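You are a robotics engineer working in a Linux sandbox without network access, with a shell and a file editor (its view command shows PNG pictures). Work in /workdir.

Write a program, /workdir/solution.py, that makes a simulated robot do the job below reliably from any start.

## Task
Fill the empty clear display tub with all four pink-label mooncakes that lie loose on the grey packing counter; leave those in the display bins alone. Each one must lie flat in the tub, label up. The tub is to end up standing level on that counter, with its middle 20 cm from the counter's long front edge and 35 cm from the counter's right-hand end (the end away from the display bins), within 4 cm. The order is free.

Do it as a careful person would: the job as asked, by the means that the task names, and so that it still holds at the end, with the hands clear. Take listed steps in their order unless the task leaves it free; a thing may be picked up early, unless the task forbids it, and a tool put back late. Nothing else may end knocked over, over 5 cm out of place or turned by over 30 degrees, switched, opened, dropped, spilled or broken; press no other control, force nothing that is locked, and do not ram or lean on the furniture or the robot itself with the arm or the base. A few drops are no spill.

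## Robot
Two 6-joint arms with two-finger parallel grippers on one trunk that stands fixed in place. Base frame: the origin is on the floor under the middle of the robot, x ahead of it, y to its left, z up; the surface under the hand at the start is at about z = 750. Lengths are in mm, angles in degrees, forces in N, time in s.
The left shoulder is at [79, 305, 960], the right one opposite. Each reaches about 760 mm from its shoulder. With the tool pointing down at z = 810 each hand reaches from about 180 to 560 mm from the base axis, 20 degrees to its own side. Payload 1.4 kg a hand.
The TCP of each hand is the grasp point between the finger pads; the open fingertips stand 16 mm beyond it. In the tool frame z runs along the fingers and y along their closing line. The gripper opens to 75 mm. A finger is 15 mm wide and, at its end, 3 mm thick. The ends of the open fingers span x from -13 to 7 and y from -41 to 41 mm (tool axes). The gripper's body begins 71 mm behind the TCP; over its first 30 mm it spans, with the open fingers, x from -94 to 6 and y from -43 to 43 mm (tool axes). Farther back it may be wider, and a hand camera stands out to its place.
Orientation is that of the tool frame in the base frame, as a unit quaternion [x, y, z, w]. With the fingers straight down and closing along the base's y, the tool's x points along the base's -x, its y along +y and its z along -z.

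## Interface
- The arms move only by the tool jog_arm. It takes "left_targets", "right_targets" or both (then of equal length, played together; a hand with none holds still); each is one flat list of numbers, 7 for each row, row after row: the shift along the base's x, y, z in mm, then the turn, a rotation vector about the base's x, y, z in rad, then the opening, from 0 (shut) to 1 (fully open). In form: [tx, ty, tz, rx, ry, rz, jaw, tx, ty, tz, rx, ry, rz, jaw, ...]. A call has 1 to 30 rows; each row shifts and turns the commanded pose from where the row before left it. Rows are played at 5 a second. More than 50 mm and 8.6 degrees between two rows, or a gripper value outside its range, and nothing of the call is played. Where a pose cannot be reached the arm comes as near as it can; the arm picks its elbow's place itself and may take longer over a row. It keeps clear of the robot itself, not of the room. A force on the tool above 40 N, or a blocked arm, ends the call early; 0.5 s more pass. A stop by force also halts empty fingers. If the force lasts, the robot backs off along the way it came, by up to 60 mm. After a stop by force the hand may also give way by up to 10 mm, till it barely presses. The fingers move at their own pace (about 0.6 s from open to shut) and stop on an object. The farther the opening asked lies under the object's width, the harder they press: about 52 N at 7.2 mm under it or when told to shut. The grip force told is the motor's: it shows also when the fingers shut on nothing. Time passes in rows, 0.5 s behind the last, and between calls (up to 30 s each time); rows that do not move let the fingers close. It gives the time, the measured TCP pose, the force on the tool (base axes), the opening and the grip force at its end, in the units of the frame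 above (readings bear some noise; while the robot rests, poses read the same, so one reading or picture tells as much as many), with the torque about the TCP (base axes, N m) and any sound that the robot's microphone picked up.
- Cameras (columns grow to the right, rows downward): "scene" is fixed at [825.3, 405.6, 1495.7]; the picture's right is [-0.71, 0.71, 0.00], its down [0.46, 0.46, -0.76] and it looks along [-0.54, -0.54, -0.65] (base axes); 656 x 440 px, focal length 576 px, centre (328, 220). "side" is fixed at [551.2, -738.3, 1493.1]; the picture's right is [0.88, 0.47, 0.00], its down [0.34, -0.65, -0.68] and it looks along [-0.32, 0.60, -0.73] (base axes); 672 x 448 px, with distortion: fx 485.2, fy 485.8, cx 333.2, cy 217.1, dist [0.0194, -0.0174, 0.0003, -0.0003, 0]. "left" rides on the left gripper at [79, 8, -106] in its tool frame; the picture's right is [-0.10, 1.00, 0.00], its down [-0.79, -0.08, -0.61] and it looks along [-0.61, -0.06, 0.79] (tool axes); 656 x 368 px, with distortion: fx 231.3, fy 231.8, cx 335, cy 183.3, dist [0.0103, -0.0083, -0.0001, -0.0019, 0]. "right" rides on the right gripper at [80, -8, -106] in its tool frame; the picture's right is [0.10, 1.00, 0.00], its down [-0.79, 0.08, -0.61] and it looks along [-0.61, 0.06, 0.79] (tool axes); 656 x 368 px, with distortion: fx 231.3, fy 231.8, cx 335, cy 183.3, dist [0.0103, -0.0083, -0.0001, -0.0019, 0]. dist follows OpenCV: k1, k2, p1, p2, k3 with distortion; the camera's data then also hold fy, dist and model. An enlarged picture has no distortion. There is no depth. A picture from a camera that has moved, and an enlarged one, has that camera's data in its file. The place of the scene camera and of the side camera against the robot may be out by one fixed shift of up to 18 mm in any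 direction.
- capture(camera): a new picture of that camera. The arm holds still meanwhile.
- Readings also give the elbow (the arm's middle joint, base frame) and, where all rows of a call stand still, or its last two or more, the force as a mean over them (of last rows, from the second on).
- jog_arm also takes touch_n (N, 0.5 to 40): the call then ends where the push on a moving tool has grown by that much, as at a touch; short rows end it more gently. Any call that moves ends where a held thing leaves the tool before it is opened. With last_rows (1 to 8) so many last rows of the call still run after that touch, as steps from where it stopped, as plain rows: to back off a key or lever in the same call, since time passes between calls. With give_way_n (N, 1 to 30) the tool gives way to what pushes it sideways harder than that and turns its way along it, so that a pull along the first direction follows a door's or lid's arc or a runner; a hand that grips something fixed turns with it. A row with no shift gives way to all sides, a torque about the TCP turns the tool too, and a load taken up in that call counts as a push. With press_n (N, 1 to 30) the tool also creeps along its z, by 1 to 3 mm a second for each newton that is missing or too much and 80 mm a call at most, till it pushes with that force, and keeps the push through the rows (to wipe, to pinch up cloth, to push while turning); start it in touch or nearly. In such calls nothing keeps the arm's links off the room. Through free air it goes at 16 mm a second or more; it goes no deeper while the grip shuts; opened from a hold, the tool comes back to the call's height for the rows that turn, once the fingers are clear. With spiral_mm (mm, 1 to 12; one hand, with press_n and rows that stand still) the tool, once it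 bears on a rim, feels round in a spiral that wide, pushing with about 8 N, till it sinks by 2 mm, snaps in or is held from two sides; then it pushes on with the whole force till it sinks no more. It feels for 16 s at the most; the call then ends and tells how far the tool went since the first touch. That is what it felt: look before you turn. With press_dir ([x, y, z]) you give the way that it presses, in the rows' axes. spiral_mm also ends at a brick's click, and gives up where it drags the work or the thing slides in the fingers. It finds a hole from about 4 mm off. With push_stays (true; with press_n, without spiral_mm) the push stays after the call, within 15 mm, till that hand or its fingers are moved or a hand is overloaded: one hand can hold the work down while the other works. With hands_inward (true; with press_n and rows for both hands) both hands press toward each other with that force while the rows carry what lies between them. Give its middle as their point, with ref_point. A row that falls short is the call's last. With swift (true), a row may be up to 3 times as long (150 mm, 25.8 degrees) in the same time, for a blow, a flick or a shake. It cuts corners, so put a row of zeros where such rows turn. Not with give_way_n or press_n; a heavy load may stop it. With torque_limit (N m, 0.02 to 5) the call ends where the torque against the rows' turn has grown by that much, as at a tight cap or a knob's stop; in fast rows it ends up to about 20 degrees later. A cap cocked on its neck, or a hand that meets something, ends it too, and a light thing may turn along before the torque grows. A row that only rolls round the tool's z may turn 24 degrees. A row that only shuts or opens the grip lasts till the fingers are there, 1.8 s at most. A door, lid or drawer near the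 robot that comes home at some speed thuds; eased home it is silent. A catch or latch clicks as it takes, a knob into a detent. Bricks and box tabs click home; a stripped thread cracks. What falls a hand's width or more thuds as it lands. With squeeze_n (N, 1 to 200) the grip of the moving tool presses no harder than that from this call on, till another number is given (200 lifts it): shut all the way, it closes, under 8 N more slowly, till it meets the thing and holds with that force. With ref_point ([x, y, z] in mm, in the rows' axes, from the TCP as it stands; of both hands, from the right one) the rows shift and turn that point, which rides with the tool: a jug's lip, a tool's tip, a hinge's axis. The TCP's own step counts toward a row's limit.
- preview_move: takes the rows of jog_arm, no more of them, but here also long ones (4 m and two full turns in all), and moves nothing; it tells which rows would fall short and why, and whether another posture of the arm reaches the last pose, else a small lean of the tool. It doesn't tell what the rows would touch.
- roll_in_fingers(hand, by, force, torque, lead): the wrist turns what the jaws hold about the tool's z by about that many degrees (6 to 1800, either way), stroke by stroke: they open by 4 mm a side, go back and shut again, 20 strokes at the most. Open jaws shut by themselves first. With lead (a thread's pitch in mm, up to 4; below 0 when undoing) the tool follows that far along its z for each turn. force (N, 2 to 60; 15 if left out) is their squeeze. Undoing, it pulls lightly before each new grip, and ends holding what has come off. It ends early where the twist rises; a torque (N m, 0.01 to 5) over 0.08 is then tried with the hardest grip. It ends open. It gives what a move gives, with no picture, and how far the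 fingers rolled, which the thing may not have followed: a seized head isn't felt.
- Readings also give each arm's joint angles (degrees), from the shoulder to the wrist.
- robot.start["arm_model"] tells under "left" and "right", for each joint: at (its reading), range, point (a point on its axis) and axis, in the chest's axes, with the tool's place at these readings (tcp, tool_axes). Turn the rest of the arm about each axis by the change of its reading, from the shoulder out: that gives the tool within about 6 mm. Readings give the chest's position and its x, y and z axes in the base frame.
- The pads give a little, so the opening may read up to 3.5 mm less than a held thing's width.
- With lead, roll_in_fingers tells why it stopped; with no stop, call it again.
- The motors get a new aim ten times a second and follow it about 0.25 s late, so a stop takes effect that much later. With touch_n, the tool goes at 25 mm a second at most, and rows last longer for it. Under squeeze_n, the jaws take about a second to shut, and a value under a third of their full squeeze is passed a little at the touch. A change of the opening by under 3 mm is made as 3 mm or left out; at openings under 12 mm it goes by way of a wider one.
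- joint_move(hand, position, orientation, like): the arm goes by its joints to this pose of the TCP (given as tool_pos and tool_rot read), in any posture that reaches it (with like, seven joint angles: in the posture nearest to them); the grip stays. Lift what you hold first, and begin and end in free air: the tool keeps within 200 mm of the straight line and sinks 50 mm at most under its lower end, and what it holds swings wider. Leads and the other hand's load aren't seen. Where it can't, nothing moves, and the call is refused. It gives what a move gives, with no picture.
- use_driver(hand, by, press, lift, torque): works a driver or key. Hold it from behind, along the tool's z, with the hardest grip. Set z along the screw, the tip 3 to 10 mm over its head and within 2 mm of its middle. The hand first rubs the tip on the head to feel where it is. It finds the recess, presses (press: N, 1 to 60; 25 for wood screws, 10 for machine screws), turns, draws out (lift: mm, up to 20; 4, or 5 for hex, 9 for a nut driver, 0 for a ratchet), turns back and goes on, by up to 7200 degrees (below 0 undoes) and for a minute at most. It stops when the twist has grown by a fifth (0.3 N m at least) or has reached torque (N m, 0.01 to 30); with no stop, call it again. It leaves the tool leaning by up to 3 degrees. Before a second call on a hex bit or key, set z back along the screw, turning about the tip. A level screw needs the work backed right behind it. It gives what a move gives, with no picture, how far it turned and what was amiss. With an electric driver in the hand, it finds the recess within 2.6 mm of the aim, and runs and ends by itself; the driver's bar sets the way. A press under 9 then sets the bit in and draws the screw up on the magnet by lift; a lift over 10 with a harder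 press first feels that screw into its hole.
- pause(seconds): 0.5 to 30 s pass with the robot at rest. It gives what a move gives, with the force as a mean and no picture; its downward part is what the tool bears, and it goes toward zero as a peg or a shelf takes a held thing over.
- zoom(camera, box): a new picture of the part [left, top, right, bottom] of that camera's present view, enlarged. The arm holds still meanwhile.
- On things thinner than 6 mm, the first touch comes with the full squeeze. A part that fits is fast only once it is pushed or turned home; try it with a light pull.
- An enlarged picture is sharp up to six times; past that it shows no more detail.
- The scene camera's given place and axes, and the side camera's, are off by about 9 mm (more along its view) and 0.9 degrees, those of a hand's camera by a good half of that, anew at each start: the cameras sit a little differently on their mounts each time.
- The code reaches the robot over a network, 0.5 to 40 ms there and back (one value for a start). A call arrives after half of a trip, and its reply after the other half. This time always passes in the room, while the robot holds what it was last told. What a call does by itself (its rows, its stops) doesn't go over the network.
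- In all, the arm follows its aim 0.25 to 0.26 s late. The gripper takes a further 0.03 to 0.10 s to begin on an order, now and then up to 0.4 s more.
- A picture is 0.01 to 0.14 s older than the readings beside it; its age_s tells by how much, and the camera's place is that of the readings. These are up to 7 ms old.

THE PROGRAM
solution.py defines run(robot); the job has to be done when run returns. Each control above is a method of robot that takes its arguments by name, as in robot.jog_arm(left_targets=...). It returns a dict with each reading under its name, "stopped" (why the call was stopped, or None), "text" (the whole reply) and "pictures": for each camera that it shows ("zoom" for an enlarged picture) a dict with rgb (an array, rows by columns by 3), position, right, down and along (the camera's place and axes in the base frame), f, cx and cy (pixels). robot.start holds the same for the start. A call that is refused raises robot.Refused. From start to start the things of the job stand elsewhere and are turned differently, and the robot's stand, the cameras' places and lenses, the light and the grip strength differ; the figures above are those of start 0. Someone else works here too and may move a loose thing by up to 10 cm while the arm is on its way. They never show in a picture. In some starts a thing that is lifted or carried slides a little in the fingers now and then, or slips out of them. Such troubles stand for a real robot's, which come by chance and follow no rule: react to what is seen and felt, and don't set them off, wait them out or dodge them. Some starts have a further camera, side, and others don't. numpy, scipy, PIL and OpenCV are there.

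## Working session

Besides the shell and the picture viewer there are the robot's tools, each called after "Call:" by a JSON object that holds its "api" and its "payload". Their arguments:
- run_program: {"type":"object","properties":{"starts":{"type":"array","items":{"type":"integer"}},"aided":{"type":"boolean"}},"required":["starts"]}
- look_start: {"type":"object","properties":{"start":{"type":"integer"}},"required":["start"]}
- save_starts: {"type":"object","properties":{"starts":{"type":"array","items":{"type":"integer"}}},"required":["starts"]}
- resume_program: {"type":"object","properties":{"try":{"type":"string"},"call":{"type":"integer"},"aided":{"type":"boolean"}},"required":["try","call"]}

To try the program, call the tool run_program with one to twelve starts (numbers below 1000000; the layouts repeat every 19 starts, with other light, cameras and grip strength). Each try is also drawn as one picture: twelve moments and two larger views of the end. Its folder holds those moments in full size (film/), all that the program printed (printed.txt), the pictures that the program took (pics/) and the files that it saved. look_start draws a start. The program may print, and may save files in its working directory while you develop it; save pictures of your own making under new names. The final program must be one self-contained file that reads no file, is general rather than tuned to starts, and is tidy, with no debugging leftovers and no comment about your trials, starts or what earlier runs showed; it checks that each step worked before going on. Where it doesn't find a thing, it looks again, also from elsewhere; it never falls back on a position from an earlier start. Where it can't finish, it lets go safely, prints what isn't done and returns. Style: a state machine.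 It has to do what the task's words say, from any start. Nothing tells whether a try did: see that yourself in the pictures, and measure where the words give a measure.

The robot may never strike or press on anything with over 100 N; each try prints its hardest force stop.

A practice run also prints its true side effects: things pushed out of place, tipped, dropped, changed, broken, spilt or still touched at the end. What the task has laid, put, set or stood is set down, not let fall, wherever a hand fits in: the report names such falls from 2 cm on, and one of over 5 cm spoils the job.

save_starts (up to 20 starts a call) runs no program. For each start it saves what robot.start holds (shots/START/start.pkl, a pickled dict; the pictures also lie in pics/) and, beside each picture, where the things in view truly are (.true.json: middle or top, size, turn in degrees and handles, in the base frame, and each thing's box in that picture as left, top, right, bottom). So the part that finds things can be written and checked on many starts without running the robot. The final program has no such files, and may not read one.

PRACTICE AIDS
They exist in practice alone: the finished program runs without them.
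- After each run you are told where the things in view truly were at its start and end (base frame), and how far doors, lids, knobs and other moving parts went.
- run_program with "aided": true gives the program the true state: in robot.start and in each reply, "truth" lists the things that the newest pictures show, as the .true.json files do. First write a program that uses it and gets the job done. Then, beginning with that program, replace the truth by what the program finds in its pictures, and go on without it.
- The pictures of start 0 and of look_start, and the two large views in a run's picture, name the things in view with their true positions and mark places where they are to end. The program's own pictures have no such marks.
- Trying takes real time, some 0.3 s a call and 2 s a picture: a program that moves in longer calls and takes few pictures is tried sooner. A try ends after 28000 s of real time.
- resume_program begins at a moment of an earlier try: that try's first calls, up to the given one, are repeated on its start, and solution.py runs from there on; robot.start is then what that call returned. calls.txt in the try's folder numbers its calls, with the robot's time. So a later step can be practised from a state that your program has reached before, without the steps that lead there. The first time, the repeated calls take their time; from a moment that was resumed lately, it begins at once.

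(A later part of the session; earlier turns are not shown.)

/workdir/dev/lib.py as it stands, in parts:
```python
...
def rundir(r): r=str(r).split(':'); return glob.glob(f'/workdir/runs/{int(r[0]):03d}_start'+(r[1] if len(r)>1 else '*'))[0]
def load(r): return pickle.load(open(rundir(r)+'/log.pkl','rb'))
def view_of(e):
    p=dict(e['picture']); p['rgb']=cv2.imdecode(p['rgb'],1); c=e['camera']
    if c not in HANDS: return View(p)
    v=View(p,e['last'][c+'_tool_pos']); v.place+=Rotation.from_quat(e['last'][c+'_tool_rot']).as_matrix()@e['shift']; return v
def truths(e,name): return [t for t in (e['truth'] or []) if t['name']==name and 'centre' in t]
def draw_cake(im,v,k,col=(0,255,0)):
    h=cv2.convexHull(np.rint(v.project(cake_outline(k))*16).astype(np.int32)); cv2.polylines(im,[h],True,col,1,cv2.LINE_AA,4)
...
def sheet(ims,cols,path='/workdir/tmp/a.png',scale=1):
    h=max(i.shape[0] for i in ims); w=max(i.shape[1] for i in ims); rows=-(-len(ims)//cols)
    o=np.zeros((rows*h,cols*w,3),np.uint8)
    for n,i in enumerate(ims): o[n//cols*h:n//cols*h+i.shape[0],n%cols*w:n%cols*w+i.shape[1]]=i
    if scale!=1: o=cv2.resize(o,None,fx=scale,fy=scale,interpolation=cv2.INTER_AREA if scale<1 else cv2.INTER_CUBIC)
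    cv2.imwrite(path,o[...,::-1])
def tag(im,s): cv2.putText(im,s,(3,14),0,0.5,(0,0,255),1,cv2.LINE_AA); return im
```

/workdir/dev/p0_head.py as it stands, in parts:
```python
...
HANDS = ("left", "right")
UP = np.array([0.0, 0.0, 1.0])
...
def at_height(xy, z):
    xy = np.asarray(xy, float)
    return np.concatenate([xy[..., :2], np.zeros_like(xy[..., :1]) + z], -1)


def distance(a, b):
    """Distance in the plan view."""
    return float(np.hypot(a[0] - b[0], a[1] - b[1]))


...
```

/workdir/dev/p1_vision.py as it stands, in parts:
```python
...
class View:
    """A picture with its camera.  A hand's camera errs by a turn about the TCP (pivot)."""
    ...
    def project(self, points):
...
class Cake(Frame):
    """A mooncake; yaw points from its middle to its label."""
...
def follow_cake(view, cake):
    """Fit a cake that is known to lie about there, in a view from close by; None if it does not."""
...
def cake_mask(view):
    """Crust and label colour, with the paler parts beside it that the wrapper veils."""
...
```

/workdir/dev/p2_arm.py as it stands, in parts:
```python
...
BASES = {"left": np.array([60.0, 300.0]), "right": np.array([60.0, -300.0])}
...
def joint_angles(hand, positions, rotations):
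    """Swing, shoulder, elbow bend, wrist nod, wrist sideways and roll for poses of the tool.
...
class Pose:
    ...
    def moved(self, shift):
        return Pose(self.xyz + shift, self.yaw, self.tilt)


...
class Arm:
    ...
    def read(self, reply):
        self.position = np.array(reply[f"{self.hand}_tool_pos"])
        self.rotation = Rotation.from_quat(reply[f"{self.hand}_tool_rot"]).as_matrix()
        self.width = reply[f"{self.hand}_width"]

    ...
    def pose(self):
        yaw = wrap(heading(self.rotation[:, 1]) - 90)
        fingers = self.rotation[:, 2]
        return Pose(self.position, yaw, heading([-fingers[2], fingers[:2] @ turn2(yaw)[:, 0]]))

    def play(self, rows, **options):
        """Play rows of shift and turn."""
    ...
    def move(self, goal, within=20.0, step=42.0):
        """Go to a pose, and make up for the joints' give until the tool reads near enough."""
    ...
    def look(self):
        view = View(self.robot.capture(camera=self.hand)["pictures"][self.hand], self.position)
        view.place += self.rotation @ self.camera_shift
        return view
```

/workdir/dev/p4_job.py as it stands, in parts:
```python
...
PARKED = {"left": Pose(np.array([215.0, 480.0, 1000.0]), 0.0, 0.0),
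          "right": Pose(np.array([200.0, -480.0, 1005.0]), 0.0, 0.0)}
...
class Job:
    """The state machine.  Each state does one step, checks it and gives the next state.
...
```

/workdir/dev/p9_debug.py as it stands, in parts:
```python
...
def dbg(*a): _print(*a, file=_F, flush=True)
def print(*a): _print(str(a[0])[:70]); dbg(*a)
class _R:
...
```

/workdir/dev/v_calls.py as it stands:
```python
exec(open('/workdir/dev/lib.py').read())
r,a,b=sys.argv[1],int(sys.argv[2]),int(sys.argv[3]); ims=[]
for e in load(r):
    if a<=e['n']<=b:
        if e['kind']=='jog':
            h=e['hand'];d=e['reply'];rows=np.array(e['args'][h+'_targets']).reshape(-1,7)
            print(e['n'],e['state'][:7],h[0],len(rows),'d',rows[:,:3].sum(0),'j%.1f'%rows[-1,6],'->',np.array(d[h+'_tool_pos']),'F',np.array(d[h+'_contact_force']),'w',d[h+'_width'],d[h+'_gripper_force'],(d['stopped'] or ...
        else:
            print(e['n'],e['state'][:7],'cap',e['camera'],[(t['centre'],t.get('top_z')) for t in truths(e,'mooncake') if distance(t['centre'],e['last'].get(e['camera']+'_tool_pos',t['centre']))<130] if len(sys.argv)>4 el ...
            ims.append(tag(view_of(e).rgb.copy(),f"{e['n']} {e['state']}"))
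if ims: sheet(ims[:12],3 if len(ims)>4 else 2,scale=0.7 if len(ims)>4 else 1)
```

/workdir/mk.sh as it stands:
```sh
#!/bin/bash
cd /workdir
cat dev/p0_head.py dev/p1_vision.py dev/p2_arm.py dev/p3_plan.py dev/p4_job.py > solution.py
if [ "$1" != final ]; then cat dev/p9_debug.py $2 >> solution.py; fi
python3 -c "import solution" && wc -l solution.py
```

View /workdir/tmp/a.png

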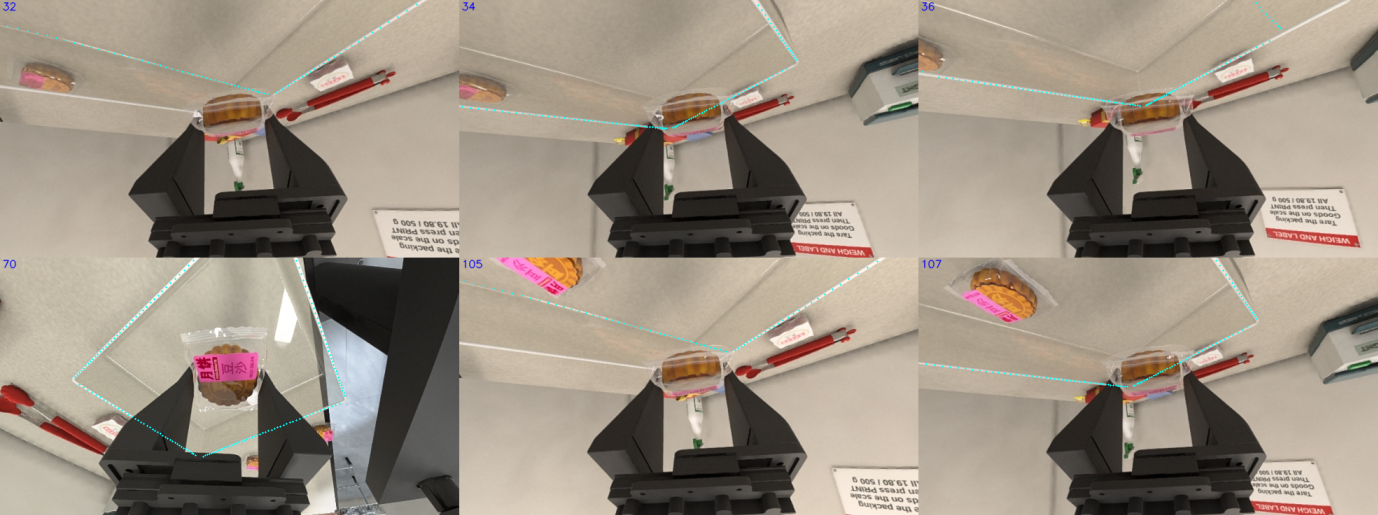

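```bash
cd /workdir && python3 dev/v_calls.py 11:2 100 113 | cut -c1-120; echo; python3 dev/v_calls.py 11:2 174 181 | cut -c1-120; echo;  python3 dev/v_calls.py 11:2 200 218 | cut -c1-120; cat dev/s_lag.py | head -50
```

```text
100 reach l 1 d [-4.6  0.1 -6.7] j1.0 -> [676.8 153.8 901. ] F [-9.2  1.5  0.2] w 75.1 0.1   
101 reach l 6 d [ 45.9 -14.2 -70.7] j1.0 -> [724.8 141.7 837.8] F [-2.7  1.4  1.9] w 75.1 0.0   
102 reach l 1 d [-1.5  0.4 -0.9] j1.0 -> [717.8 143.2 816.8] F [ 4.3 -0.8 -2. ] w 75.1 0.1   
103 reach l 1 d [ 4.  -1.6 14.5] j1.0 -> [722.  141.5 826.3] F [-3.   0.8  0.2] w 75.1 0.1   
104 reach l 3 d [ -3.9   4.  -39.1] j1.0 -> [724.2 142.8 814. ] F [-0.1  0.   2.9] w 75.1 0.1   
105 reach l 2 d [-3.9 -2.3 -9.4] j1.0 -> [717.8 143.3 795.1] F [-15.4   3.1   2.7] w 75.1 0.0   
106 reach cap left 
107 reach l 3 d [16.8 -9.2 36.3] j1.0 -> [729.2 138.8 824.2] F [-3.3  1.9  2.1] w 75.1 0.0   
108 reach l 3 d [  4.8  -2.1 -19.5] j1.0 -> [722.9 140.3 802.1] F [ 0.8 -0.4 -0.9] w 75.1 0.1   
109 reach cap left 
110 grip l 2 d [ 6.7 -4.  -6.3] j1.0 -> [730.5 137.5 802.3] F [-4.1  0.8  1.5] w 75.1 0.1   
111 grip l 1 d [-3.2  1.9 -9.4] j1.0 -> [730.9 137.3 804.7] F [-2.5  0.5  2.1] w 75.1 0.0   
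112 grip l 2 d [ -2.5   0.5 -10.4] j1.0 -> [720.1 139.5 772.7] F [ 5.9 -1.1 -4.5] w 75.1 0.1   
113 recover l 7 d [0. 0. 0.] j1.0 -> [721.8 138.8 775.1] F [ 5.5 -0.2 -1.8] w 75.1 0.0   

174 reach cap left 
175 grip l 2 d [  5.3   5.5 -18.8] j1.0 -> [733.7 136.8 789.8] F [ 3.5 -1.5 -2.5] w 75.1 0.1   
176 grip l 1 d [ 1.5 -0.6  4.2] j1.0 -> [733.  137.4 791.3] F [ 5.1 -0.9 -3. ] w 75.1 0.1   
177 grip l 1 d [ 2.2 -1.2  2.7] j1.0 -> [733.  137.6 790.9] F [ 2.3 -1.3 -1.1] w 75.1 0.0   
178 grip l 2 d [  3.2  -3.1 -10.5] j1.0 -> [743.2 133.1 799.2] F [-2.5  0.9  2.8] w 75.1 0.1   
179 grip cap left 
180 recover l 7 d [0. 0. 0.] j1.0 -> [740.9 133.7 797.9] F [-2.4  0.7  2.3] w 75.1 0.1   
181 recover l 1 d [ 1.1 -1.3 24.1] j1.0 -> [728.5 138.  783.1] F [ 2.9 -0.6 -4.7] w 75.1 0.1   

200 reach cap left 
201 grip l 3 d [  3.4  -5.  -19.1] j1.0 -> [727.2 136.3 797.5] F [ 0.2  0.4 -0.3] w 75.1 0.0   
202 grip l 1 d [ 2.1  4.4 -3.6] j1.0 -> [725.1 137.3 791.9] F [-4.5  1.3  1.9] w 75.1 0.1   
203 grip l 1 d [ 5.  -0.4  3.3] j1.0 -> [727.  136.9 797.6] F [-3.3  1.7  2. ] w 75.1 0.1   
204 grip l 2 d [  3.2   0.4 -12. ] j1.0 -> [726.2 137.4 790.8] F [-1.9  0.3  1.5] w 75.1 0.0   
205 grip l 2 d [  5.6  -0.4 -10.7] j1.0 -> [726.5 137.6 785.3] F [ 0.6 -1.1  0.3] w 75.1 0.1   
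206 grip l 2 d [  3.7  -0.3 -12. ] j1.0 -> [724.6 138.1 775. ] F [-4.7  0.8  1.7] w 75.1 0.1   
207 grip l 1 d [ 4.  -0.5 -4.2] j1.0 -> [724.6 138.2 773.6] F [-1.5  0.9  1. ] w 75.1 0.0   
208 grip cap left 
209 grip l 2 d [11.2 -3.8 -6.8] j1.0 -> [726.6 137.9 775.8] F [-5.7  3.   3.4] w 75.1 0.1   
210 grip cap left 
211 grip l 3 d [ 15.4  -6.2 -12.3] j1.0 -> [728.6 137.3 779.5] F [-4.1  0.9  2.8] w 75.1 0.1   
212 grip cap left 
213 grip l 2 d [  9.5  -4.5 -11.6] j1.0 -> [727.  136.9 776. ] F [-2.9  0.5  2.1] w 75.1 0.1   
214 grip l 7 d [0. 0. 0.] j0.0 -> [732.2 136.1 775.3] F [ 6.2 -0.9 -0.3] w 52.4 2.3   
215 carry l 3 d [ 4.   3.  47.7] j0.0 -> [717.5 140.4 789.4] F [ 4.1 -1.2 -3.7] w 48.6 3.1   
216 carry l 2 d [11.4 -3.6  5.6] j0.0 -> [723.7 139.3 803. ] F [ 2.9 -0.6 -2.1] w 48.6 3.0   
217 carry l 6 d [-34.6   7.4 110.5] j0.0 -> [692.4 146.8 913.9] F [ 4.3 -1.5 -1.2] w 48.6 2.9   
218 carry l 18 d [-311.2 -152.   -14.2] j0.0 -> [381.5  -1.4 912.8] F [-3.5  7.  -2.7] w 48.6 2.3   
exec(open('/workdir/dev/lib.py').read())
def ik(hand,p,R):
    w=p-R@TCP_FROM_WRIST-at_height(BASES[hand],SHOULDER_Z); sw=np.arctan2(w[1],w[0]); M=turn3((0,0,-np.degrees(sw)))@R
    pitch=np.arctan2(M[0,2],M[2,2])%(2*np.pi); side=np.arcsin(M[1,2]); roll=np.arctan2(M[1,0],M[1,1])
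    out=np.hypot(*w[:2])-20-74*np.sin(pitch); up=w[2]-74*np.cos(pitch)
    b=np.arccos(np.clip((out**2+up**2-264**2-252.2**2)/(2*264*252.2),-1,1)); sh=np.arctan2(out,up)-np.arctan2(252.2*np.sin(b),264+252.2*np.cos(b))
    return np.degrees([sw,sh,b,pitch-sh-b,side,roll])
if __name__=='__main__':
  for r in sys.argv[1:]:
    s=int(rundir(r).split('start')[1]); d0=pickle.load(open(f'shots/{s}/start.pkl','rb'))
    cp={h:np.array(d0[h+'_tool_pos']) for h in HANDS}; cR={h:Rotation.from_quat(d0[h+'_tool_rot']).as_matrix() for h in HANDS}; ok={h:True for h in HANDS}; D={h:[] for h in HANDS}
    for e in load(r):
        if e['kind']!='jog': continue
        h=e['hand'];d=e['reply'];rows=np.array(e['args'][h+'_targets']).reshape(-1,7)
        if d['stopped']: ok[h]=False
        if not ok[h]: continue
        Q=[ik(h,cp[h],cR[h])]
        for w in rows: cp[h]=cp[h]+w[:3]; cR[h]=Rotation.from_rotvec(w[3:6]).as_matrix()@cR[h]; Q.append(ik(h,cp[h],cR[h]))
        Q=np.array(Q); q=ik(h,np.array(d[h+'_tool_pos']),Rotation.from_quat(d[h+'_tool_rot']).as_matrix())
        mono=np.where(np.all(np.diff(Q[len(Q)//2:],axis=0)>=0,axis=0)|np.all(np.diff(Q[len(Q)//2:],axis=0)<=0,axis=0),Q[-1]-Q[len(Q)//2],0)
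        D[h].append(np.r_[mono,q-Q[-1]])
    for h in HANDS:
        A=np.array(D[h]); o=''
        for j in range(6):
            u=A[A[:,j]>2.5,6+j]; w=A[A[:,j]<-2.5,6+j]
            o+=f' | {np.median(u):5.2f} {np.median(w):5.2f} ~{np.r_[u-np.median(u),w-np.median(w)].std():.2f}' if len(u) and len(w) else ' |'+' '*18
        print(r,h[0],len(A),o)
```

View /workdir/tmp/a.png

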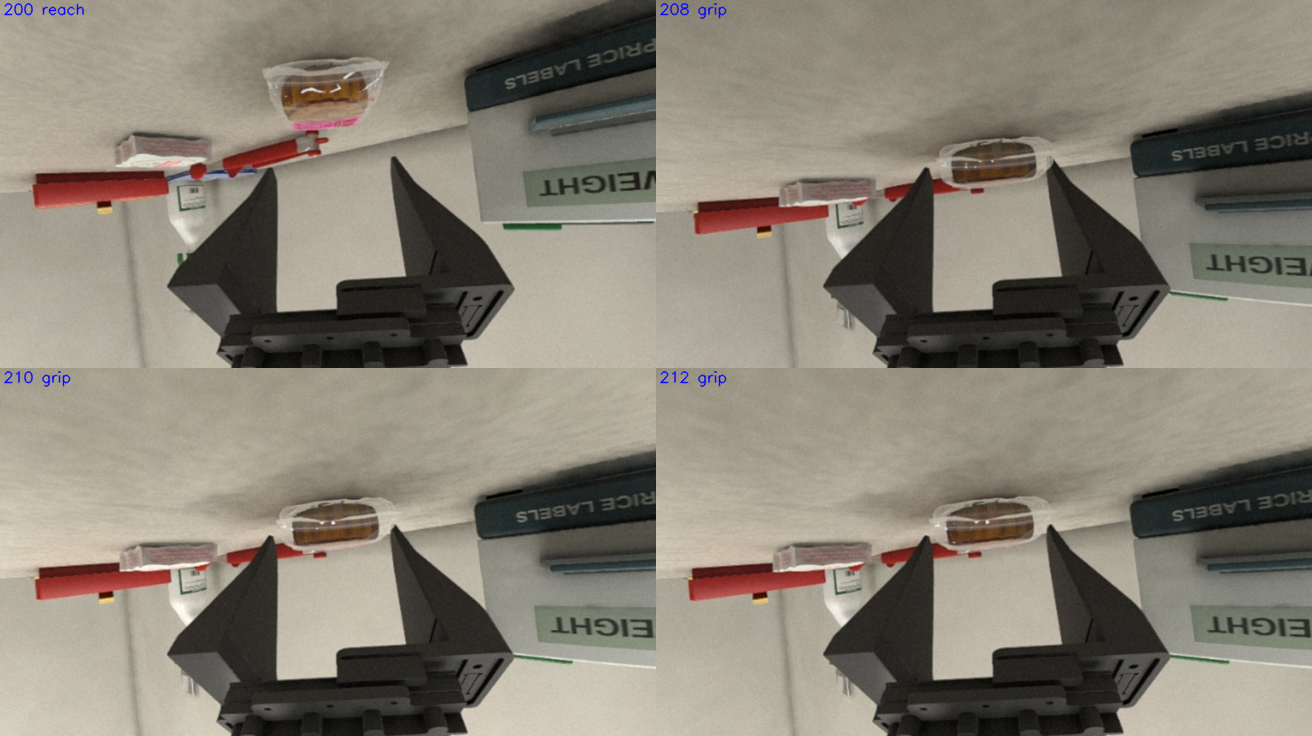

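```bash
cd /workdir && cat > dev/s_joint.py <<'E'
exec(open('/workdir/dev/lib.py').read())
r,a,b=sys.argv[1],int(sys.argv[2]),int(sys.argv[3])
s=int(rundir(r).split('start')[1]); d0=pickle.load(open(f'shots/{s}/start.pkl','rb'))
cp={h:np.array(d0[h+'_tool_pos']) for h in HANDS}; cR={h:Rotation.from_quat(d0[h+'_tool_rot']).as_matrix() for h in HANDS}
t=0
for e in load(r):
    if e['kind']!='jog': continue
    h=e['hand'];d=e['reply'];rows=np.array(e['args'][h+'_targets']).reshape(-1,7)
    for w in rows: cp[h]=cp[h]+w[:3]; cR[h]=Rotation.from_rotvec(w[3:6]).as_matrix()@cR[h]
    if a<=e['n']<=b:
        R=Rotation.from_quat(d[h+'_tool_rot']).as_matrix(); p=np.array(d[h+'_tool_pos'])
        qc=joint_angles(h,cp[h][None],cR[h][None])[0]; q=joint_angles(h,p[None],R[None])[0]
        print(e['n'],len(rows),'dt%.1f'%(d['clock']-t),'cmd',cp[h],'t%.1f'%np.degrees(np.arccos(-cR[h][2,2])),qc[1:4],'| read',p,'t%.1f'%np.degrees(np.arccos(-R[2,2])),q[1:4],np.array(d[h+'_joint angles'])[[1,3,4]], [l for l in d['text'].split('\n') if 'reach' in l or 'short' in l])
    t=d['clock']
E
python3 dev/s_joint.py 11:2 98 115 | cut -c1-260; echo;  python3 dev/s_joint.py 11:2 170 181 | cut -c1-260; echo; python3 dev/s_joint.py 11:9 98 116 | cut -c1-260; python3 - <<'E'
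import pickle
d=pickle.load(open('/workdir/shots/2/start.pkl','rb'))
for j in d['arm_model']['left']['joints'] if 'joints' in d['arm_model']['left'] else d['arm_model']['left'].items(): print(j)
E
```

```text
98 8 dt2.3 cmd [681.2 155.1 902.2] t50.2 [55.  39.6 23.1] | read [678.8 153.3 906.9] t50.2 [54.  40.5 23.1] [54.  54.2 23.1] []
100 1 dt0.8 cmd [676.6 155.3 895.5] t49.0 [55.1 40.2 23.8] | read [676.8 153.8 901. ] t49.6 [54.3 40.7 23.3] [54.3 54.4 23.4] []
101 6 dt1.7 cmd [722.4 141.1 824.8] t49.7 [80.1  7.7 30.3] | read [724.8 141.7 837.8] t50.7 [79.5  6.4 31.1] [80.1 19.1 31.7] []
102 1 dt0.8 cmd [721.  141.5 824. ] t50.0 [77.3 13.7 26.8] | read [717.8 143.2 816.8] t48.9 [77.6 14.1 27.2] [77.4 28.3 26.9] []
103 1 dt0.8 cmd [725.  139.9 838.5] t51.4 [77.4 11.  28. ] | read [722.  141.5 826.3] t50.2 [77.7 12.4 27.4] [77.6 26.6 27.2] []
104 3 dt1.1 cmd [721.1 143.9 799.4] t49.7 [78.8 16.  23.3] | read [724.2 142.8 814. ] t50.9 [77.4 16.3 23.1] [77.4 30.2 23. ] []
105 2 dt1.0 cmd [717.2 141.6 790. ] t48.6 [79.8 15.5 24. ] | read [717.8 143.3 795.1] t48.9 [78.7 16.8 23.4] [78.7 30.4 23.5] []
107 3 dt0.9 cmd [734.  132.4 826.3] t50.1 [86.4 -5.  36.3] | read [729.2 138.8 824.2] t51.3 [82.9  3.1 30.3] [83.  16.7 30.4] ['left hand out of reach, approached as far as the arm can: row 2 (row 2: the arm is stretched; short by 13.0 mm and 0.0 degrees)']
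108 3 dt1.0 cmd [738.8 130.3 806.8] t48.7 [90.  -8.8 37.8] | read [722.9 140.3 802.1] t49.1 [86.2 -0.  32.5] [85.1 15.9 31.4] ['left hand out of reach, approached as far as the arm can: row 2 (row 2: the arm is stretched; short by 11.0 mm and 1.0 degrees)']
110 2 dt0.9 cmd [745.5 126.3 800.5] t50.1 [91.5 -9.7 35.7] | read [730.5 137.5 802.3] t51.5 [84.6  4.6 26.9] [85.5 16.6 27.9] []
111 1 dt0.7 cmd [742.3 128.2 791.1] t48.1 [ 92.6 -10.9  37.9] | read [730.9 137.3 804.7] t51.5 [86.7 -0.1 29.6] [85.6 15.9 28.4] ['left hand out of reach, approached as far as the arm can: row 1 (row 1: the arm is stretched; short by 10.0 mm and 2.0 degrees)']
112 2 dt1.0 cmd [739.8 128.8 780.8] t46.6 [ 93.8 -11.9  39.2] | read [720.1 139.5 772.7] t48.2 [87.2  4.  28.4] [86.7 18.8 27.9] []
113 7 dt1.9 cmd [739.8 128.8 780.8] t46.6 [ 93.8 -11.9  39.2] | read [721.8 138.8 775.1] t48.7 [87.7  2.9 28.6] [86.6 18.8 27.5] []
114 3 dt1.0 cmd [743.  128.2 828.5] t47.7 [ 89.5 -12.7  43. ] | read [727.9 137.7 807.9] t50.8 [83.8  4.7 28.5] [84.5 16.9 29.4] ['left hand out of reach, approached as far as the arm can: row 2 (row 2: the arm is stretched; short by 6.0 mm and 1.0 degrees)']
115 6 dt1.7 cmd [691.5 144.3 920.3] t44.9 [73.2 -2.7 52.2] | read [676.7 151.1 889.3] t47.4 [57.  37.  26.4] [56.9 51.  26.2] []

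171 1 dt0.8 cmd [713.4 130.8 954. ] t54.3 [74.1 -6.6 48.5] | read [687.3 141.5 907.4] t55.6 [55.4 40.7 18.2] [55.3 54.6 18.1] []
172 6 dt1.7 cmd [756.3 122.9 872.7] t53.5 [ 88.9 -17.8  45.4] | read [732.  129.7 833.8] t55.7 [82.5  4.2 27.3] [82.3 18.3 27.2] []
173 3 dt1.4 cmd [755.6 123.4 860.7] t53.6 [ 89.3 -16.3  43.3] | read [727.4 131.9 802.9] t54.0 [83.3  8.4 24.3] [83.1 22.5 24.1] []
175 2 dt1.1 cmd [760.9 128.9 841.8] t53.8 [ 91.5 -16.5  41. ] | read [733.7 136.8 789.8] t55.0 [86.1  6.2 22.3] [86.3 19.6 22.5] []
176 1 dt0.7 cmd [762.4 128.3 846.1] t53.8 [ 91.5 -17.4  41.9] | read [733.  137.4 791.3] t54.8 [86.1  5.8 23. ] [86.4 19.1 23.3] []
177 1 dt0.7 cmd [764.6 127.1 848.8] t54.0 [ 91.7 -18.2  42.2] | read [733.  137.6 790.9] t54.6 [87.1  3.7 24.3] [86.4 19.1 23.3] ['left hand out of reach, approached as far as the arm can: row 1 (row 1: the arm is stretched; short by 6.0 mm and 0.0 degrees)']
178 2 dt0.9 cmd [767.8 124.  838.3] t54.8 [ 92.9 -17.9  39.8] | read [743.2 133.1 799.2] t57.8 [89.2 -0.1 22.5] [88.1 15.8 21.3] []
180 7 dt2.0 cmd [767.8 124.  838.3] t54.8 [ 92.9 -17.9  39.8] | read [740.9 133.7 797.9] t57.0 [89.1 -0.1 23.5] [88.2 15.5 22.6] []
181 1 dt0.8 cmd [768.9 122.6 862.4] t55.6 [ 91.5 -19.5  42.4] | read [728.5 138.  783.1] t53.8 [87.3  4.6 24.5] [87.6 17.6 24.9] []

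98 12 dt3.2 cmd [635.6  80.5 906.7] t50.3 [53.6 40.  29.3] | read [633.6  82.9 909.4] t49.7 [52.9 40.4 30. ] [52.9 54.1 30. ] []
100 3 dt1.3 cmd [644.   80.6 906.9] t50.5 [52.2 43.4 23.8] | read [643.3  79.1 903. ] t50.3 [52.6 43.3 23.8] [52.7 57.  23.9] []
101 7 dt1.9 cmd [685.7  65.6 815.2] t49.6 [75.4 18.9 26. ] | read [687.   64.1 822.6] t50.5 [74.4 19.7 25.3] [74.4 33.4 25.3] []
102 3 dt1.1 cmd [681.9  64.  789.2] t48.9 [76.6 21.9 22.5] | read [683.4  64.6 797.9] t49.7 [75.4 22.9 21.9] [75.4 36.7 21.9] []
103 1 dt0.8 cmd [686.6  63.6 792.2] t49.9 [77.1 20.9 21.9] | read [687.3  63.1 799.3] t50.4 [76.1 21.6 21.6] [76.  35.5 21.6] []
104 1 dt0.7 cmd [683.4  64.5 794.1] t49.7 [75.9 22.7 21.7] | read [685.2  64.6 795.9] t49.9 [75.9 22.4 21.6] [76.  36.1 21.7] []
106 2 dt1.2 cmd [695.9  72.7 811.3] t49.0 [85.2 -0.5 35.8] | read [696.1  71.2 816.6] t49.7 [83.   3.2 33.7] [82.5 18.  33.2] []
107 3 dt1.1 cmd [697.4  72.8 788.5] t49.1 [87.7 -0.3 33.1] | read [696.3  72.2 792.2] t48.9 [87.2 -0.2 33.7] [85.9 16.2 32.2] []
109 1 dt1.1 cmd [696.7  69.7 801.5] t51.4 [78.  17.8 22.3] | read [694.7  73.9 789.1] t50.2 [79.4 17.2 22.9] [79.2 31.3 22.7] []
110 2 dt0.9 cmd [691.5  68.7 775.5] t49.9 [79.6 19.7 20.2] | read [694.7  70.2 782.2] t50.6 [79.4 18.9 20.6] [79.2 33.1 20.2] []
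111 2 dt0.9 cmd [691.7  76.5 763.8] t49.5 [80.8 19.6 19.8] | read [694.5  74.8 775. ] t50.3 [80.  19.2 20.1] [80.1 32.7 20.3] []
112 1 dt0.8 cmd [691.7  68.8 762. ] t49.8 [81.7 18.4 19.6] | read [696.   70.6 773.1] t50.6 [81.3 17.2 20.4] [81.1 31.4 20.1] []
114 7 dt2.0 cmd [691.7  68.8 762. ] t49.8 [81.7 18.4 19.6] | read [695.9  70.7 772.7] t50.6 [81.3 17.2 20.5] [81.1 31.4 20.1] []
115 3 dt1.2 cmd [693.9  69.7 811. ] t50.6 [77.7 15.8 25.6] | read [690.4  72.7 794.9] t49.2 [79.  16.1 25.6] [79.  29.8 25.7] []
116 7 dt1.9 cmd [654.4  84.2 916. ] t51.2 [53.8 38.9 25.6] | read [658.3  86.2 908.9] t51.1 [54.8 38.5 24.9] [54.9 52.1 25.2] []
('at', [-29.29, 5.78, 0.0, 98.49, 75.43, 90.62, -29.08])
('range', [[-148.0, 173.0], [-88.0, 118.0], [0.0, 0.0], [2.0, 175.0], [-88.0, 88.0], [2.0, 178.0], [-118.0, 118.0]])
('point', [[60.0, 300.0, -40.9], [77.5, 309.8, 0.0], [77.5, 309.8, 0.0], [100.6, 322.8, 262.7], [320.6, 446.2, 260.4], [355.4, 465.7, 186.6], [320.9, 446.8, 151.1]])
('axis', [[0.0, 0.0, -1.0], [-0.4893, 0.8721, 0.0], [0.0, 0.0, 0.0], [-0.4893, 0.8721, 0.0], [-0.4893, 0.8721, 0.0], [0.8721, 0.4893, 0.0052], [0.0008, -0.012, 0.9999]])
('slides', [False, False, False, False, False, False, False])
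('tcp', [276.8, 448.2, 20.1])
('tool_axes', [[-1.0, -0.0037, 0.0007], [-0.0037, 0.9999, 0.012], [-0.0008, 0.012, -0.9999]])
```

```bash
cd /workdir && cat > dev/s_lag2.py <<'E'
exec(open('/workdir/dev/lib.py').read())
import matplotlib; matplotlib.use('Agg'); import matplotlib.pyplot as plt
fig,ax=plt.subplots(2,3,figsize=(16,9)); ax=ax.ravel()
for ci,r in enumerate(sys.argv[1:]):
    s=int(rundir(r).split('start')[1]); d0=pickle.load(open(f'shots/{s%19}/start.pkl','rb'))
    cp={h:np.array(d0[h+'_tool_pos']) for h in HANDS}; cR={h:Rotation.from_quat(d0[h+'_tool_rot']).as_matrix() for h in HANDS}; ok={h:True for h in HANDS}; D={h:[] for h in HANDS}
    for e in load(r):
        if e['kind']!='jog': continue
        h=e['hand'];d=e['reply'];rows=np.array(e['args'][h+'_targets']).reshape(-1,7)
        if d['stopped'] or 'out of reach' in d['text']: ok[h]=False
        if not ok[h]: continue
        P=[cp[h]];R=[cR[h]]
        for w in rows: cp[h]=cp[h]+w[:3]; cR[h]=Rotation.from_rotvec(w[3:6]).as_matrix()@cR[h]; P.append(cp[h]); R.append(cR[h])
        Q=joint_angles(h,np.array(P),np.array(R)); p=np.array(d[h+'_tool_pos'])
        q=joint_angles(h,p[None],Rotation.from_quat(d[h+'_tool_rot']).as_matrix()[None])[0]
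        dq=np.diff(Q[len(Q)//2-1:] if len(Q)>1 else Q,axis=0)
        mono=np.where(np.all(dq>=0,axis=0)|np.all(dq<=0,axis=0),dq.sum(0),0)
        D[h].append(np.r_[mono,Q[-1]-q,distance(p,BASES[h])])
    for h in HANDS:
        A=np.array(D[h])
        for j in range(6):
            for sg,m in ((1,'^'),(-1,'v')):
                u=A[sg*A[:,j]>3]; ax[j].plot(u[:,12],u[:,6+j],m,color=plt.cm.tab20((2*ci+(h=='left'))%20),ms=4); ax[j].grid(True); ax[j].set_ylim(-2,2); ax[j].set_title(str(j))
plt.tight_layout(); plt.savefig('tmp/a.png',dpi=80)
E
python3 dev/s_lag2.py 10:1 10:3 10:4 10:6 11:2 11:5 11:7 11:8 11:9 11:10
python3 - <<'E'
import json,numpy as np
for s in range(19):
    th=[t for c in ('scene','side') for t in json.load(open(f'/workdir/shots/{s}/pics/000_{c}.true.json'))['things']] if True else []
    K={tuple(t['centre'][:2]) for t in th if t['name']=='mooncake'}
    top=[t['top'][:2] for t in th if t['name']=='packing counter'][0]
    print(s,top,sorted((round(min(np.hypot(k[0]-60,k[1]-300),np.hypot(k[0]-60,k[1]+300))),int(k[0]-top[0]+400),int(k[1]-top[1]+785)) for k in K))
E
```

```text
0 [580.0, 85.0] [(282, 98, 221), (385, 188, 769), (448, 230, 679), (477, 312, 798)]
1 [630.0, 85.0] [(341, 47, 137), (396, 172, 800), (540, 288, 686), (654, 423, 725)]
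2 [630.0, 185.0] [(305, 133, 865), (366, 177, 183), (429, 245, 792), (695, 506, 737)]
3 [630.0, 135.0] [(223, 51, 323), (239, 53, 1037), (332, 161, 920), (512, 341, 927)]
4 [630.0, 85.0] [(243, 73, 990), (290, 120, 407), (357, 187, 1007), (515, 336, 903)]
5 [630.0, 135.0] [(254, 36, 801), (277, 99, 286), (413, 236, 874), (523, 349, 887)]
6 [680.0, 135.0] [(398, 130, 161), (418, 88, 667), (460, 211, 789), (661, 404, 733)]
7 [680.0, 185.0] [(346, 110, 796), (404, 181, 345), (441, 216, 831), (612, 392, 919)]
8 [680.0, 185.0] [(305, 69, 201), (346, 124, 867), (493, 260, 787), (601, 379, 855)]
9 [630.0, 185.0] [(272, 69, 770), (361, 94, 54), (412, 232, 808), (681, 470, 666)]
10 [580.0, 85.0] [(240, 111, 466), (295, 167, 1069), (435, 310, 935), (550, 428, 948)]
11 [630.0, 135.0] [(329, 136, 1071), (385, 197, 466), (402, 232, 943), (580, 406, 880)]
12 [630.0, 135.0] [(288, 83, 812), (377, 191, 241), (500, 253, 684), (588, 406, 831)]
13 [630.0, 185.0] [(232, 56, 848), (250, 44, 170), (449, 274, 830), (578, 407, 864)]
14 [630.0, 135.0] [(332, 116, 782), (344, 52, 87), (442, 238, 779), (620, 421, 763)]
15 [630.0, 135.0] [(328, 140, 843), (351, 151, 207), (447, 201, 700), (539, 350, 808)]
16 [680.0, 135.0] [(269, 48, 375), (376, 147, 869), (470, 250, 950), (639, 409, 836)]
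17 [630.0, 185.0] [(233, 45, 811), (343, 161, 809), (344, 89, 73), (594, 406, 754)]
18 [580.0, 135.0] [(205, 62, 856), (231, 110, 331), (311, 190, 924), (519, 397, 909)]Traceback (most recent call last):
  File "/workdir/dev/s_lag2.py", line 2, in <module>
    import matplotlib; matplotlib.use('Agg'); import matplotlib.pyplot as plt
    ^^^^^^^^^^^^^^^^^
ModuleNotFoundError: No module named 'matplotlib'
```

View /workdir/tmp/a.png

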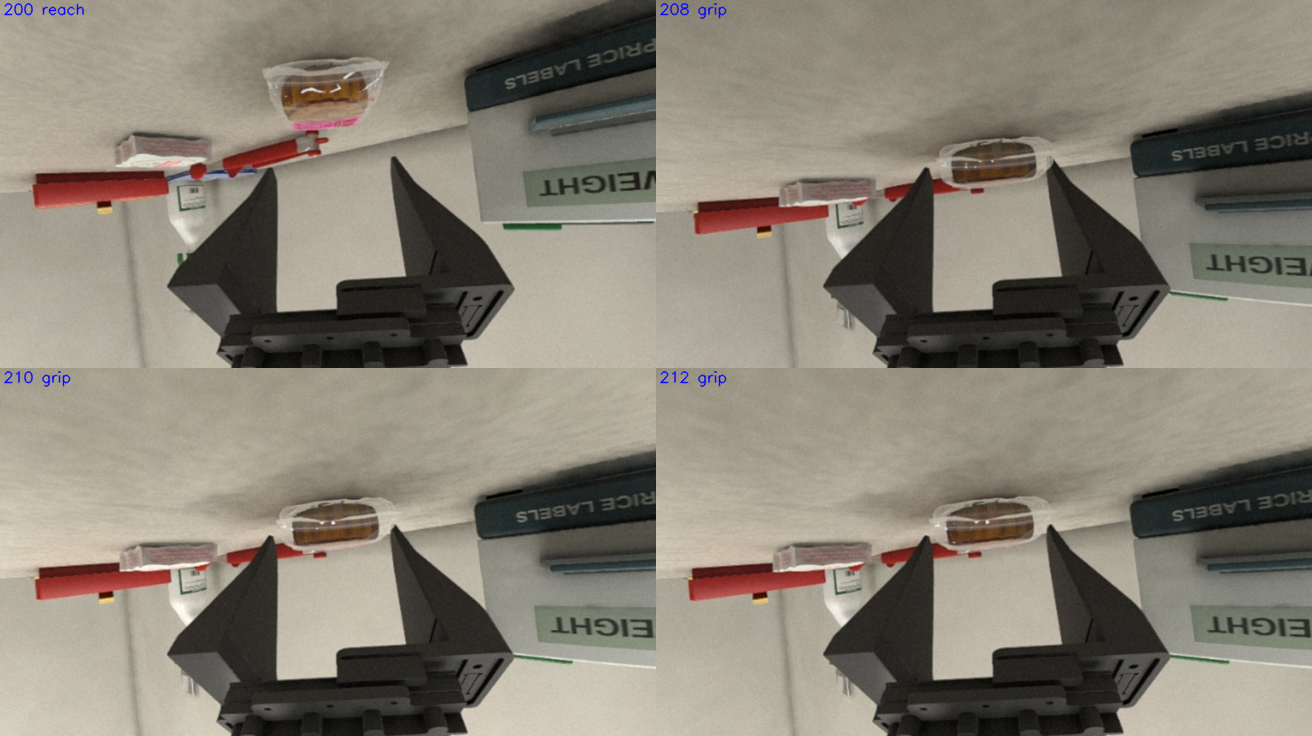

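```bash
cd /workdir && python3 - <<'E'
s=open('dev/s_lag2.py').read()
s=s.replace("import matplotlib; matplotlib.use('Agg'); import matplotlib.pyplot as plt\nfig,ax=plt.subplots(2,3,figsize=(16,9)); ax=ax.ravel()","""ax=[np.full((400,480,3),255,np.uint8) for j in range(6)]; rng=np.random.default_rng(1); ALL=[]
for j,a in enumerate(ax):
    for y in np.arange(-2,2.1,.5): cv2.line(a,(0,int(200-y*100)),(480,int(200-y*100)),(200,200,200) if y else (0,0,0))
    for x in range(100,800,100): cv2.line(a,(int(x*.64),0),(int(x*.64),400),(200,200,200))
    tag(a,str(j))""")
s=s[:s.index("        for j in range(6):\n            for sg")]+"""        col=tuple(int(c) for c in rng.integers(0,220,3)); ALL.append(A)
        for j in range(6):
            for sg,m in ((1,cv2.MARKER_CROSS),(-1,cv2.MARKER_SQUARE)):
                for u in A[sg*A[:,j]>3]: cv2.drawMarker(ax[j],(int(u[12]*.64),int(200-u[6+j]*100)),col,m,5)
sheet(ax,3)
A=np.concatenate(ALL)
for j in range(6):
    for sg in (1,-1):
        u=A[sg*A[:,j]>3]; c=np.polyfit(u[:,12]/500,u[:,6+j],1); print(j,sg,len(u),'%.2f + %.2f r/500'%(c[1],c[0]),'sd %.2f'%np.std(u[:,6+j]-np.polyval(c,u[:,12]/500)))
"""
open('dev/s_lag2.py','w').write(s)
E
python3 dev/s_lag2.py 10:1 10:3 10:4 10:6 11:2 11:5 11:7 11:8 11:9 11:10
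```

```text
0 1 116 0.13 + 0.07 r/500 sd 0.24
0 -1 146 -0.37 + 0.01 r/500 sd 0.28
1 1 249 0.10 + 0.65 r/500 sd 0.31
1 -1 198 -0.09 + -0.93 r/500 sd 0.32
2 1 148 0.47 + -0.23 r/500 sd 0.46
2 -1 275 -0.23 + -0.45 r/500 sd 0.58
3 1 283 0.14 + 0.14 r/500 sd 0.49
3 -1 287 -0.17 + -0.22 r/500 sd 0.56
4 1 47 0.15 + 0.26 r/500 sd 0.27
4 -1 45 -0.32 + -0.07 r/500 sd 0.19
5 1 146 0.02 + 0.35 r/500 sd 0.25
5 -1 162 -0.32 + -0.01 r/500 sd 0.25
```

View /workdir/tmp/a.png

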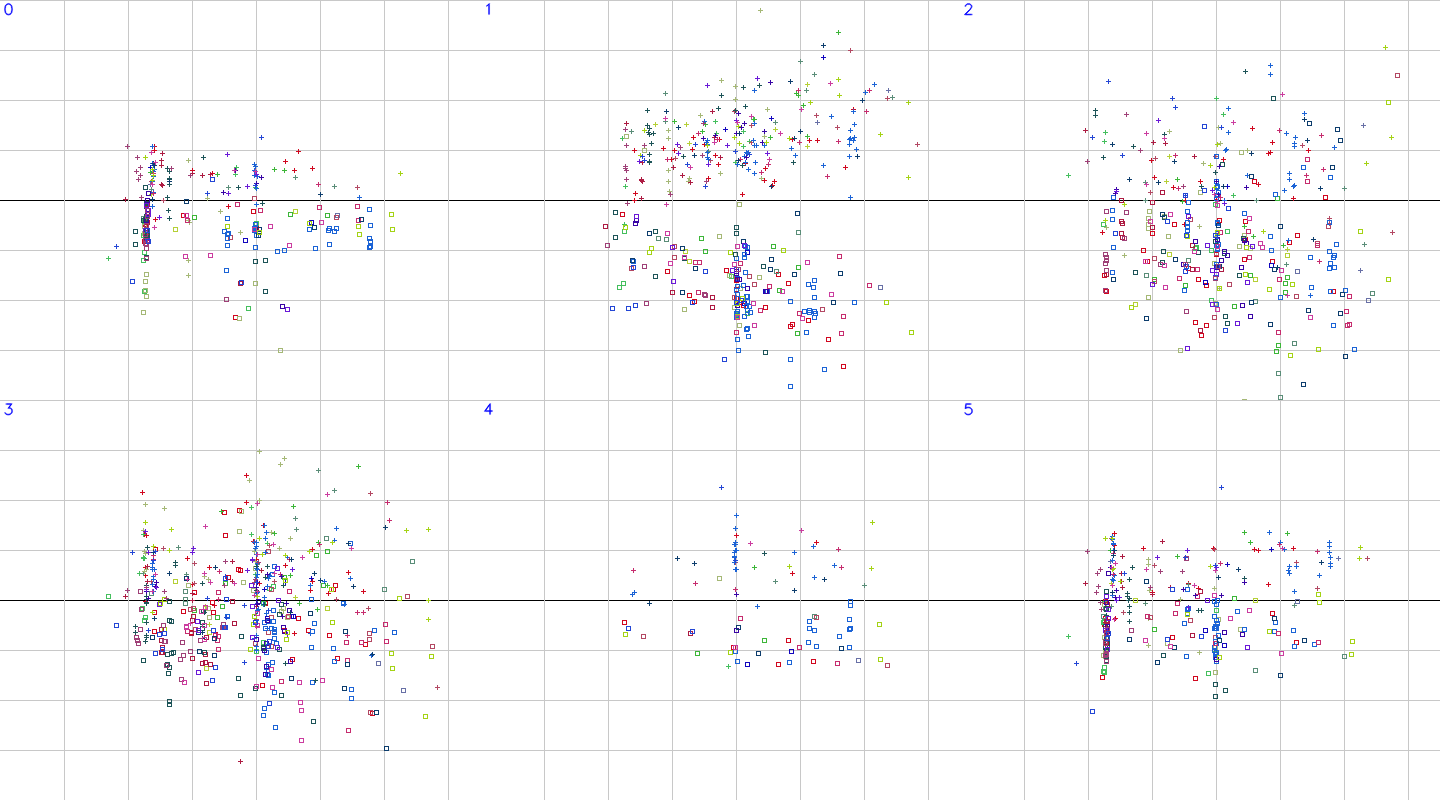

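```bash
cd /workdir && cat > dev/x_floor.py <<'E'

def run(robot):
    global _J
    _J = J = Job(_R(robot)); a = J.arms['right']
    a.move(PARKED['right']); J.arms['left'].move(PARKED['left'])
    for tilt, x in ((35, 560), (50, 590), (55, 600), (60, 610), (66, 620)):
        p = Pose(np.array([x, -400.0, 860.0]), -10.0, tilt)
        a.move(p); a.move(p.moved(-55 * UP), within=4, step=20)
        o = f'tilt {tilt}: '
        still = 0
        for k in range(22):
            z = a.position[2]
            a.play(np.array([[0, 0, -1.5, 0, 0, 0]] * 2))
            o += f'{a.position[2]:.1f}/{a.pose.tilt:.1f} '
            still = still + 1 if z - a.position[2] < 1.0 and k > 4 else 0
            if still >= 3: break
        dbg(o)
        if tilt >= 55:
            a.look()
            for c in ('side',):
                v = View(robot.start['pictures'][c]); u = v.project(a.position - [70, -10, 0])
                robot.zoom(camera=c, box=[int(u[0] - 70), int(u[1] - 47), int(u[0] + 70), int(u[1] + 47)])
        a.move(Pose(at_height(a.position, 860.0), -10.0, tilt))
    _pk.dump(_LOG, open('log.pkl', 'wb'))
E
./mk.sh dev dev/x_floor.py
```

```text
1442 solution.py
```

Call:
{"api": "run_program", "payload": {"starts": [9], "aided": true}}

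```text
start 9: the program crashed; ended at 87 s after 84 calls; force stops 0; side effects: none; picture: runs/012_start9/film.png
truly, at the start (base frame, mm): mooncake middle [299.0, 170.0, 762.0], turned 134.0 degrees; clear display tub top [354.0, -154.0, 754.0], turned 87.0 degrees; mooncake middle [462.0, 208.0, 762.0], turned 159.0 degrees; mooncake middle [324.0, -546.0, 762.0], turned -76.0 degrees; mooncake middle [700.0, 66.0, 762.0], turned 25.0 degrees; clear display tub middle [354.0, -154.0, 787.0], turned 87.0 degrees; packing counter top [630.0, 185.0, 750.0], turned -90.0 degrees
truly, at the end (base frame, mm): mooncake middle [299.0, 170.0, 762.0], turned 134.0 degrees; clear display tub top [354.0, -154.0, 754.0], turned 87.0 degrees; mooncake middle [462.0, 208.0, 762.0], turned 159.0 degrees; mooncake middle [324.0, -546.0, 762.0], turned -76.0 degrees; mooncake middle [700.0, 66.0, 762.0], turned 25.0 degrees; clear display tub middle [354.0, -154.0, 787.0], turned 87.0 degrees; packing counter top [630.0, 185.0, 750.0], turned -90.0 degrees; box lid middle [730.0, -370.0, 792.0], turned -86.0 degrees; gift box middle [730.0, -370.0, 771.0], turned -86.0 degrees; crushed cake pack middle [700.0, -530.0, 757.0], turned -50.0 degrees; red-label pastry middle [720.0, -124.0, 762.0], turned -90.0 degrees; microfibre cloth middle [920.0, -339.0, 756.0], its own corners [[838.0, -274.0, 753.0], [839.0, -279.0, 759.0], [1000.0, -280.0, 759.0], [999.0, -277.0, 753.0]], 52% lying open; spray bottle middle [930.0, -520.0, 885.0], turned -20.0 degrees; spray bottle trigger middle [895.0, -508.0, 975.0], turned to -0.0 degrees (shut 0.0, open 20.0); shop scale tare button middle [577.0, 515.0, 814.0], slid to -0.0 (shut 0.0, open 2.0); tongs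 middle [850.0, -75.0, 765.0], turned -87.0 degrees
truly, parts that move: shop scale tare button slides from 0 (shut) to 2 (open) mm: -0 at the start, -0 to -0 on the way, -0 at the end; spray bottle trigger turns from 0 (shut) to 20 (open) degrees: -0 at the start, -0 to -0 on the way, -0 at the end; right counter cupboard door turns from 0 (shut) to 108 (open) degrees: 0 at the start, 0 to 0 on the way, 0 at the end
Traceback (most recent call last):
  File "solution.py", line 1440, in run
    robot.zoom(camera=c, box=[int(u[0] - 70), int(u[1] - 47), int(u[0] + 70), int(u[1] + 47)])
    ~~~~~~~~~~^^^^^^^^^^^^^^^^^^^^^^^^^^^^^^^^^^^^^^^^^^^^^^^^^^^^^^^^^^^^^^^^^^^^^^^^^^^^^^^^
Refused: 449 is not a number from 0 to 448
```

```bash
cd /workdir && cat runs/012_start9/dbg.txt; ls runs/012_start9/pics
```

```text
tilt 35: 803.5/35.0 800.3/35.0 798.1/35.3 794.7/35.0 792.8/35.3 788.9/35.2 786.6/35.3 782.6/35.2 779.7/35.0 777.0/35.3 774.6/35.3 771.6/35.3 767.7/35.0 765.2/35.3 763.6/35.3 763.5/35.4 763.1/35.4 762.8/35.4 
tilt 50: 803.2/49.9 800.9/50.0 798.6/50.1 793.4/49.9 791.6/50.0 789.2/50.1 785.2/49.7 782.1/49.7 779.8/50.1 777.2/50.0 773.9/49.9 770.0/49.7 767.9/49.9 764.8/50.0 761.4/49.9 760.8/50.1 760.2/50.1 759.9/50.3 
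tilt 55: 803.6/55.0 800.8/55.2 797.8/55.1 794.3/55.0 792.2/55.2 789.4/55.2 785.1/55.0 781.2/54.9 777.8/54.8 775.4/54.8 771.9/54.8 768.7/54.8 764.5/54.5 761.0/54.5 760.0/54.6 760.0/54.5 759.8/54.4 759.6/54.4 
tilt 60: 805.9/60.2 800.6/59.9 799.0/60.0 795.8/60.0 791.8/59.9 787.3/59.6 786.0/59.7 781.7/59.7 778.9/59.7 774.0/59.4 773.6/59.5 773.4/59.5 773.2/59.5 
000_left.json
000_left.png
000_right.json
000_right.png
000_scene.json
000_scene.png
000_side.json
000_side.png
077_right.json
077_right.png
078_zoom.json
078_zoom.png
098_right.json
098_right.png
```

```bash
cd /workdir && cat > dev/v_graze.py <<'E'
exec(open('/workdir/dev/lib.py').read())
ims=[]
for r in sys.argv[1:]:
  for e in load(r):
    if e['kind']=='cap' and e['state']=='grip':
        c=e['camera']; R=Rotation.from_quat(e['last'][c+'_tool_rot']).as_matrix(); p=np.array(e['last'][c+'_tool_pos'])
        if np.degrees(np.arccos(-R[2,2]))<42: continue
        v=view_of(e); t=min(truths(e,'mooncake'),key=lambda t:distance(t['centre'],p))
        k=Cake(np.array(t['centre'][:2]),t['yaw'],748.); f=follow_cake(v,k)
        im=v.rgb.copy(); m=cake_mask(v); im2=im.copy(); im2[m]=(0,255,0); im2[v.robot&~m]=(0,0,255)
        if f: draw_cake(im,v,f)
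        print(r,e['n'],p,t['centre'],f and (f.xy-k.xy,round(f.base,1),round(f.misfit,1),f.whole))
        ims.append(tag(cv2.resize(np.vstack([im[100:220,240:430],im2[100:220,240:430]]),None,fx=1.5,fy=1.5),f"{r} {e['n']}"))
sheet(ims[:15],5)
E
python3 dev/v_graze.py 11:2 11:9
```

```text
Traceback (most recent call last):
  File "/workdir/dev/v_graze.py", line 9, in <module>
    k=Cake(np.array(t['centre'][:2]),t['yaw'],748.); f=follow_cake(v,k)
                                     ~^^^^^^^
KeyError: 'yaw'
```

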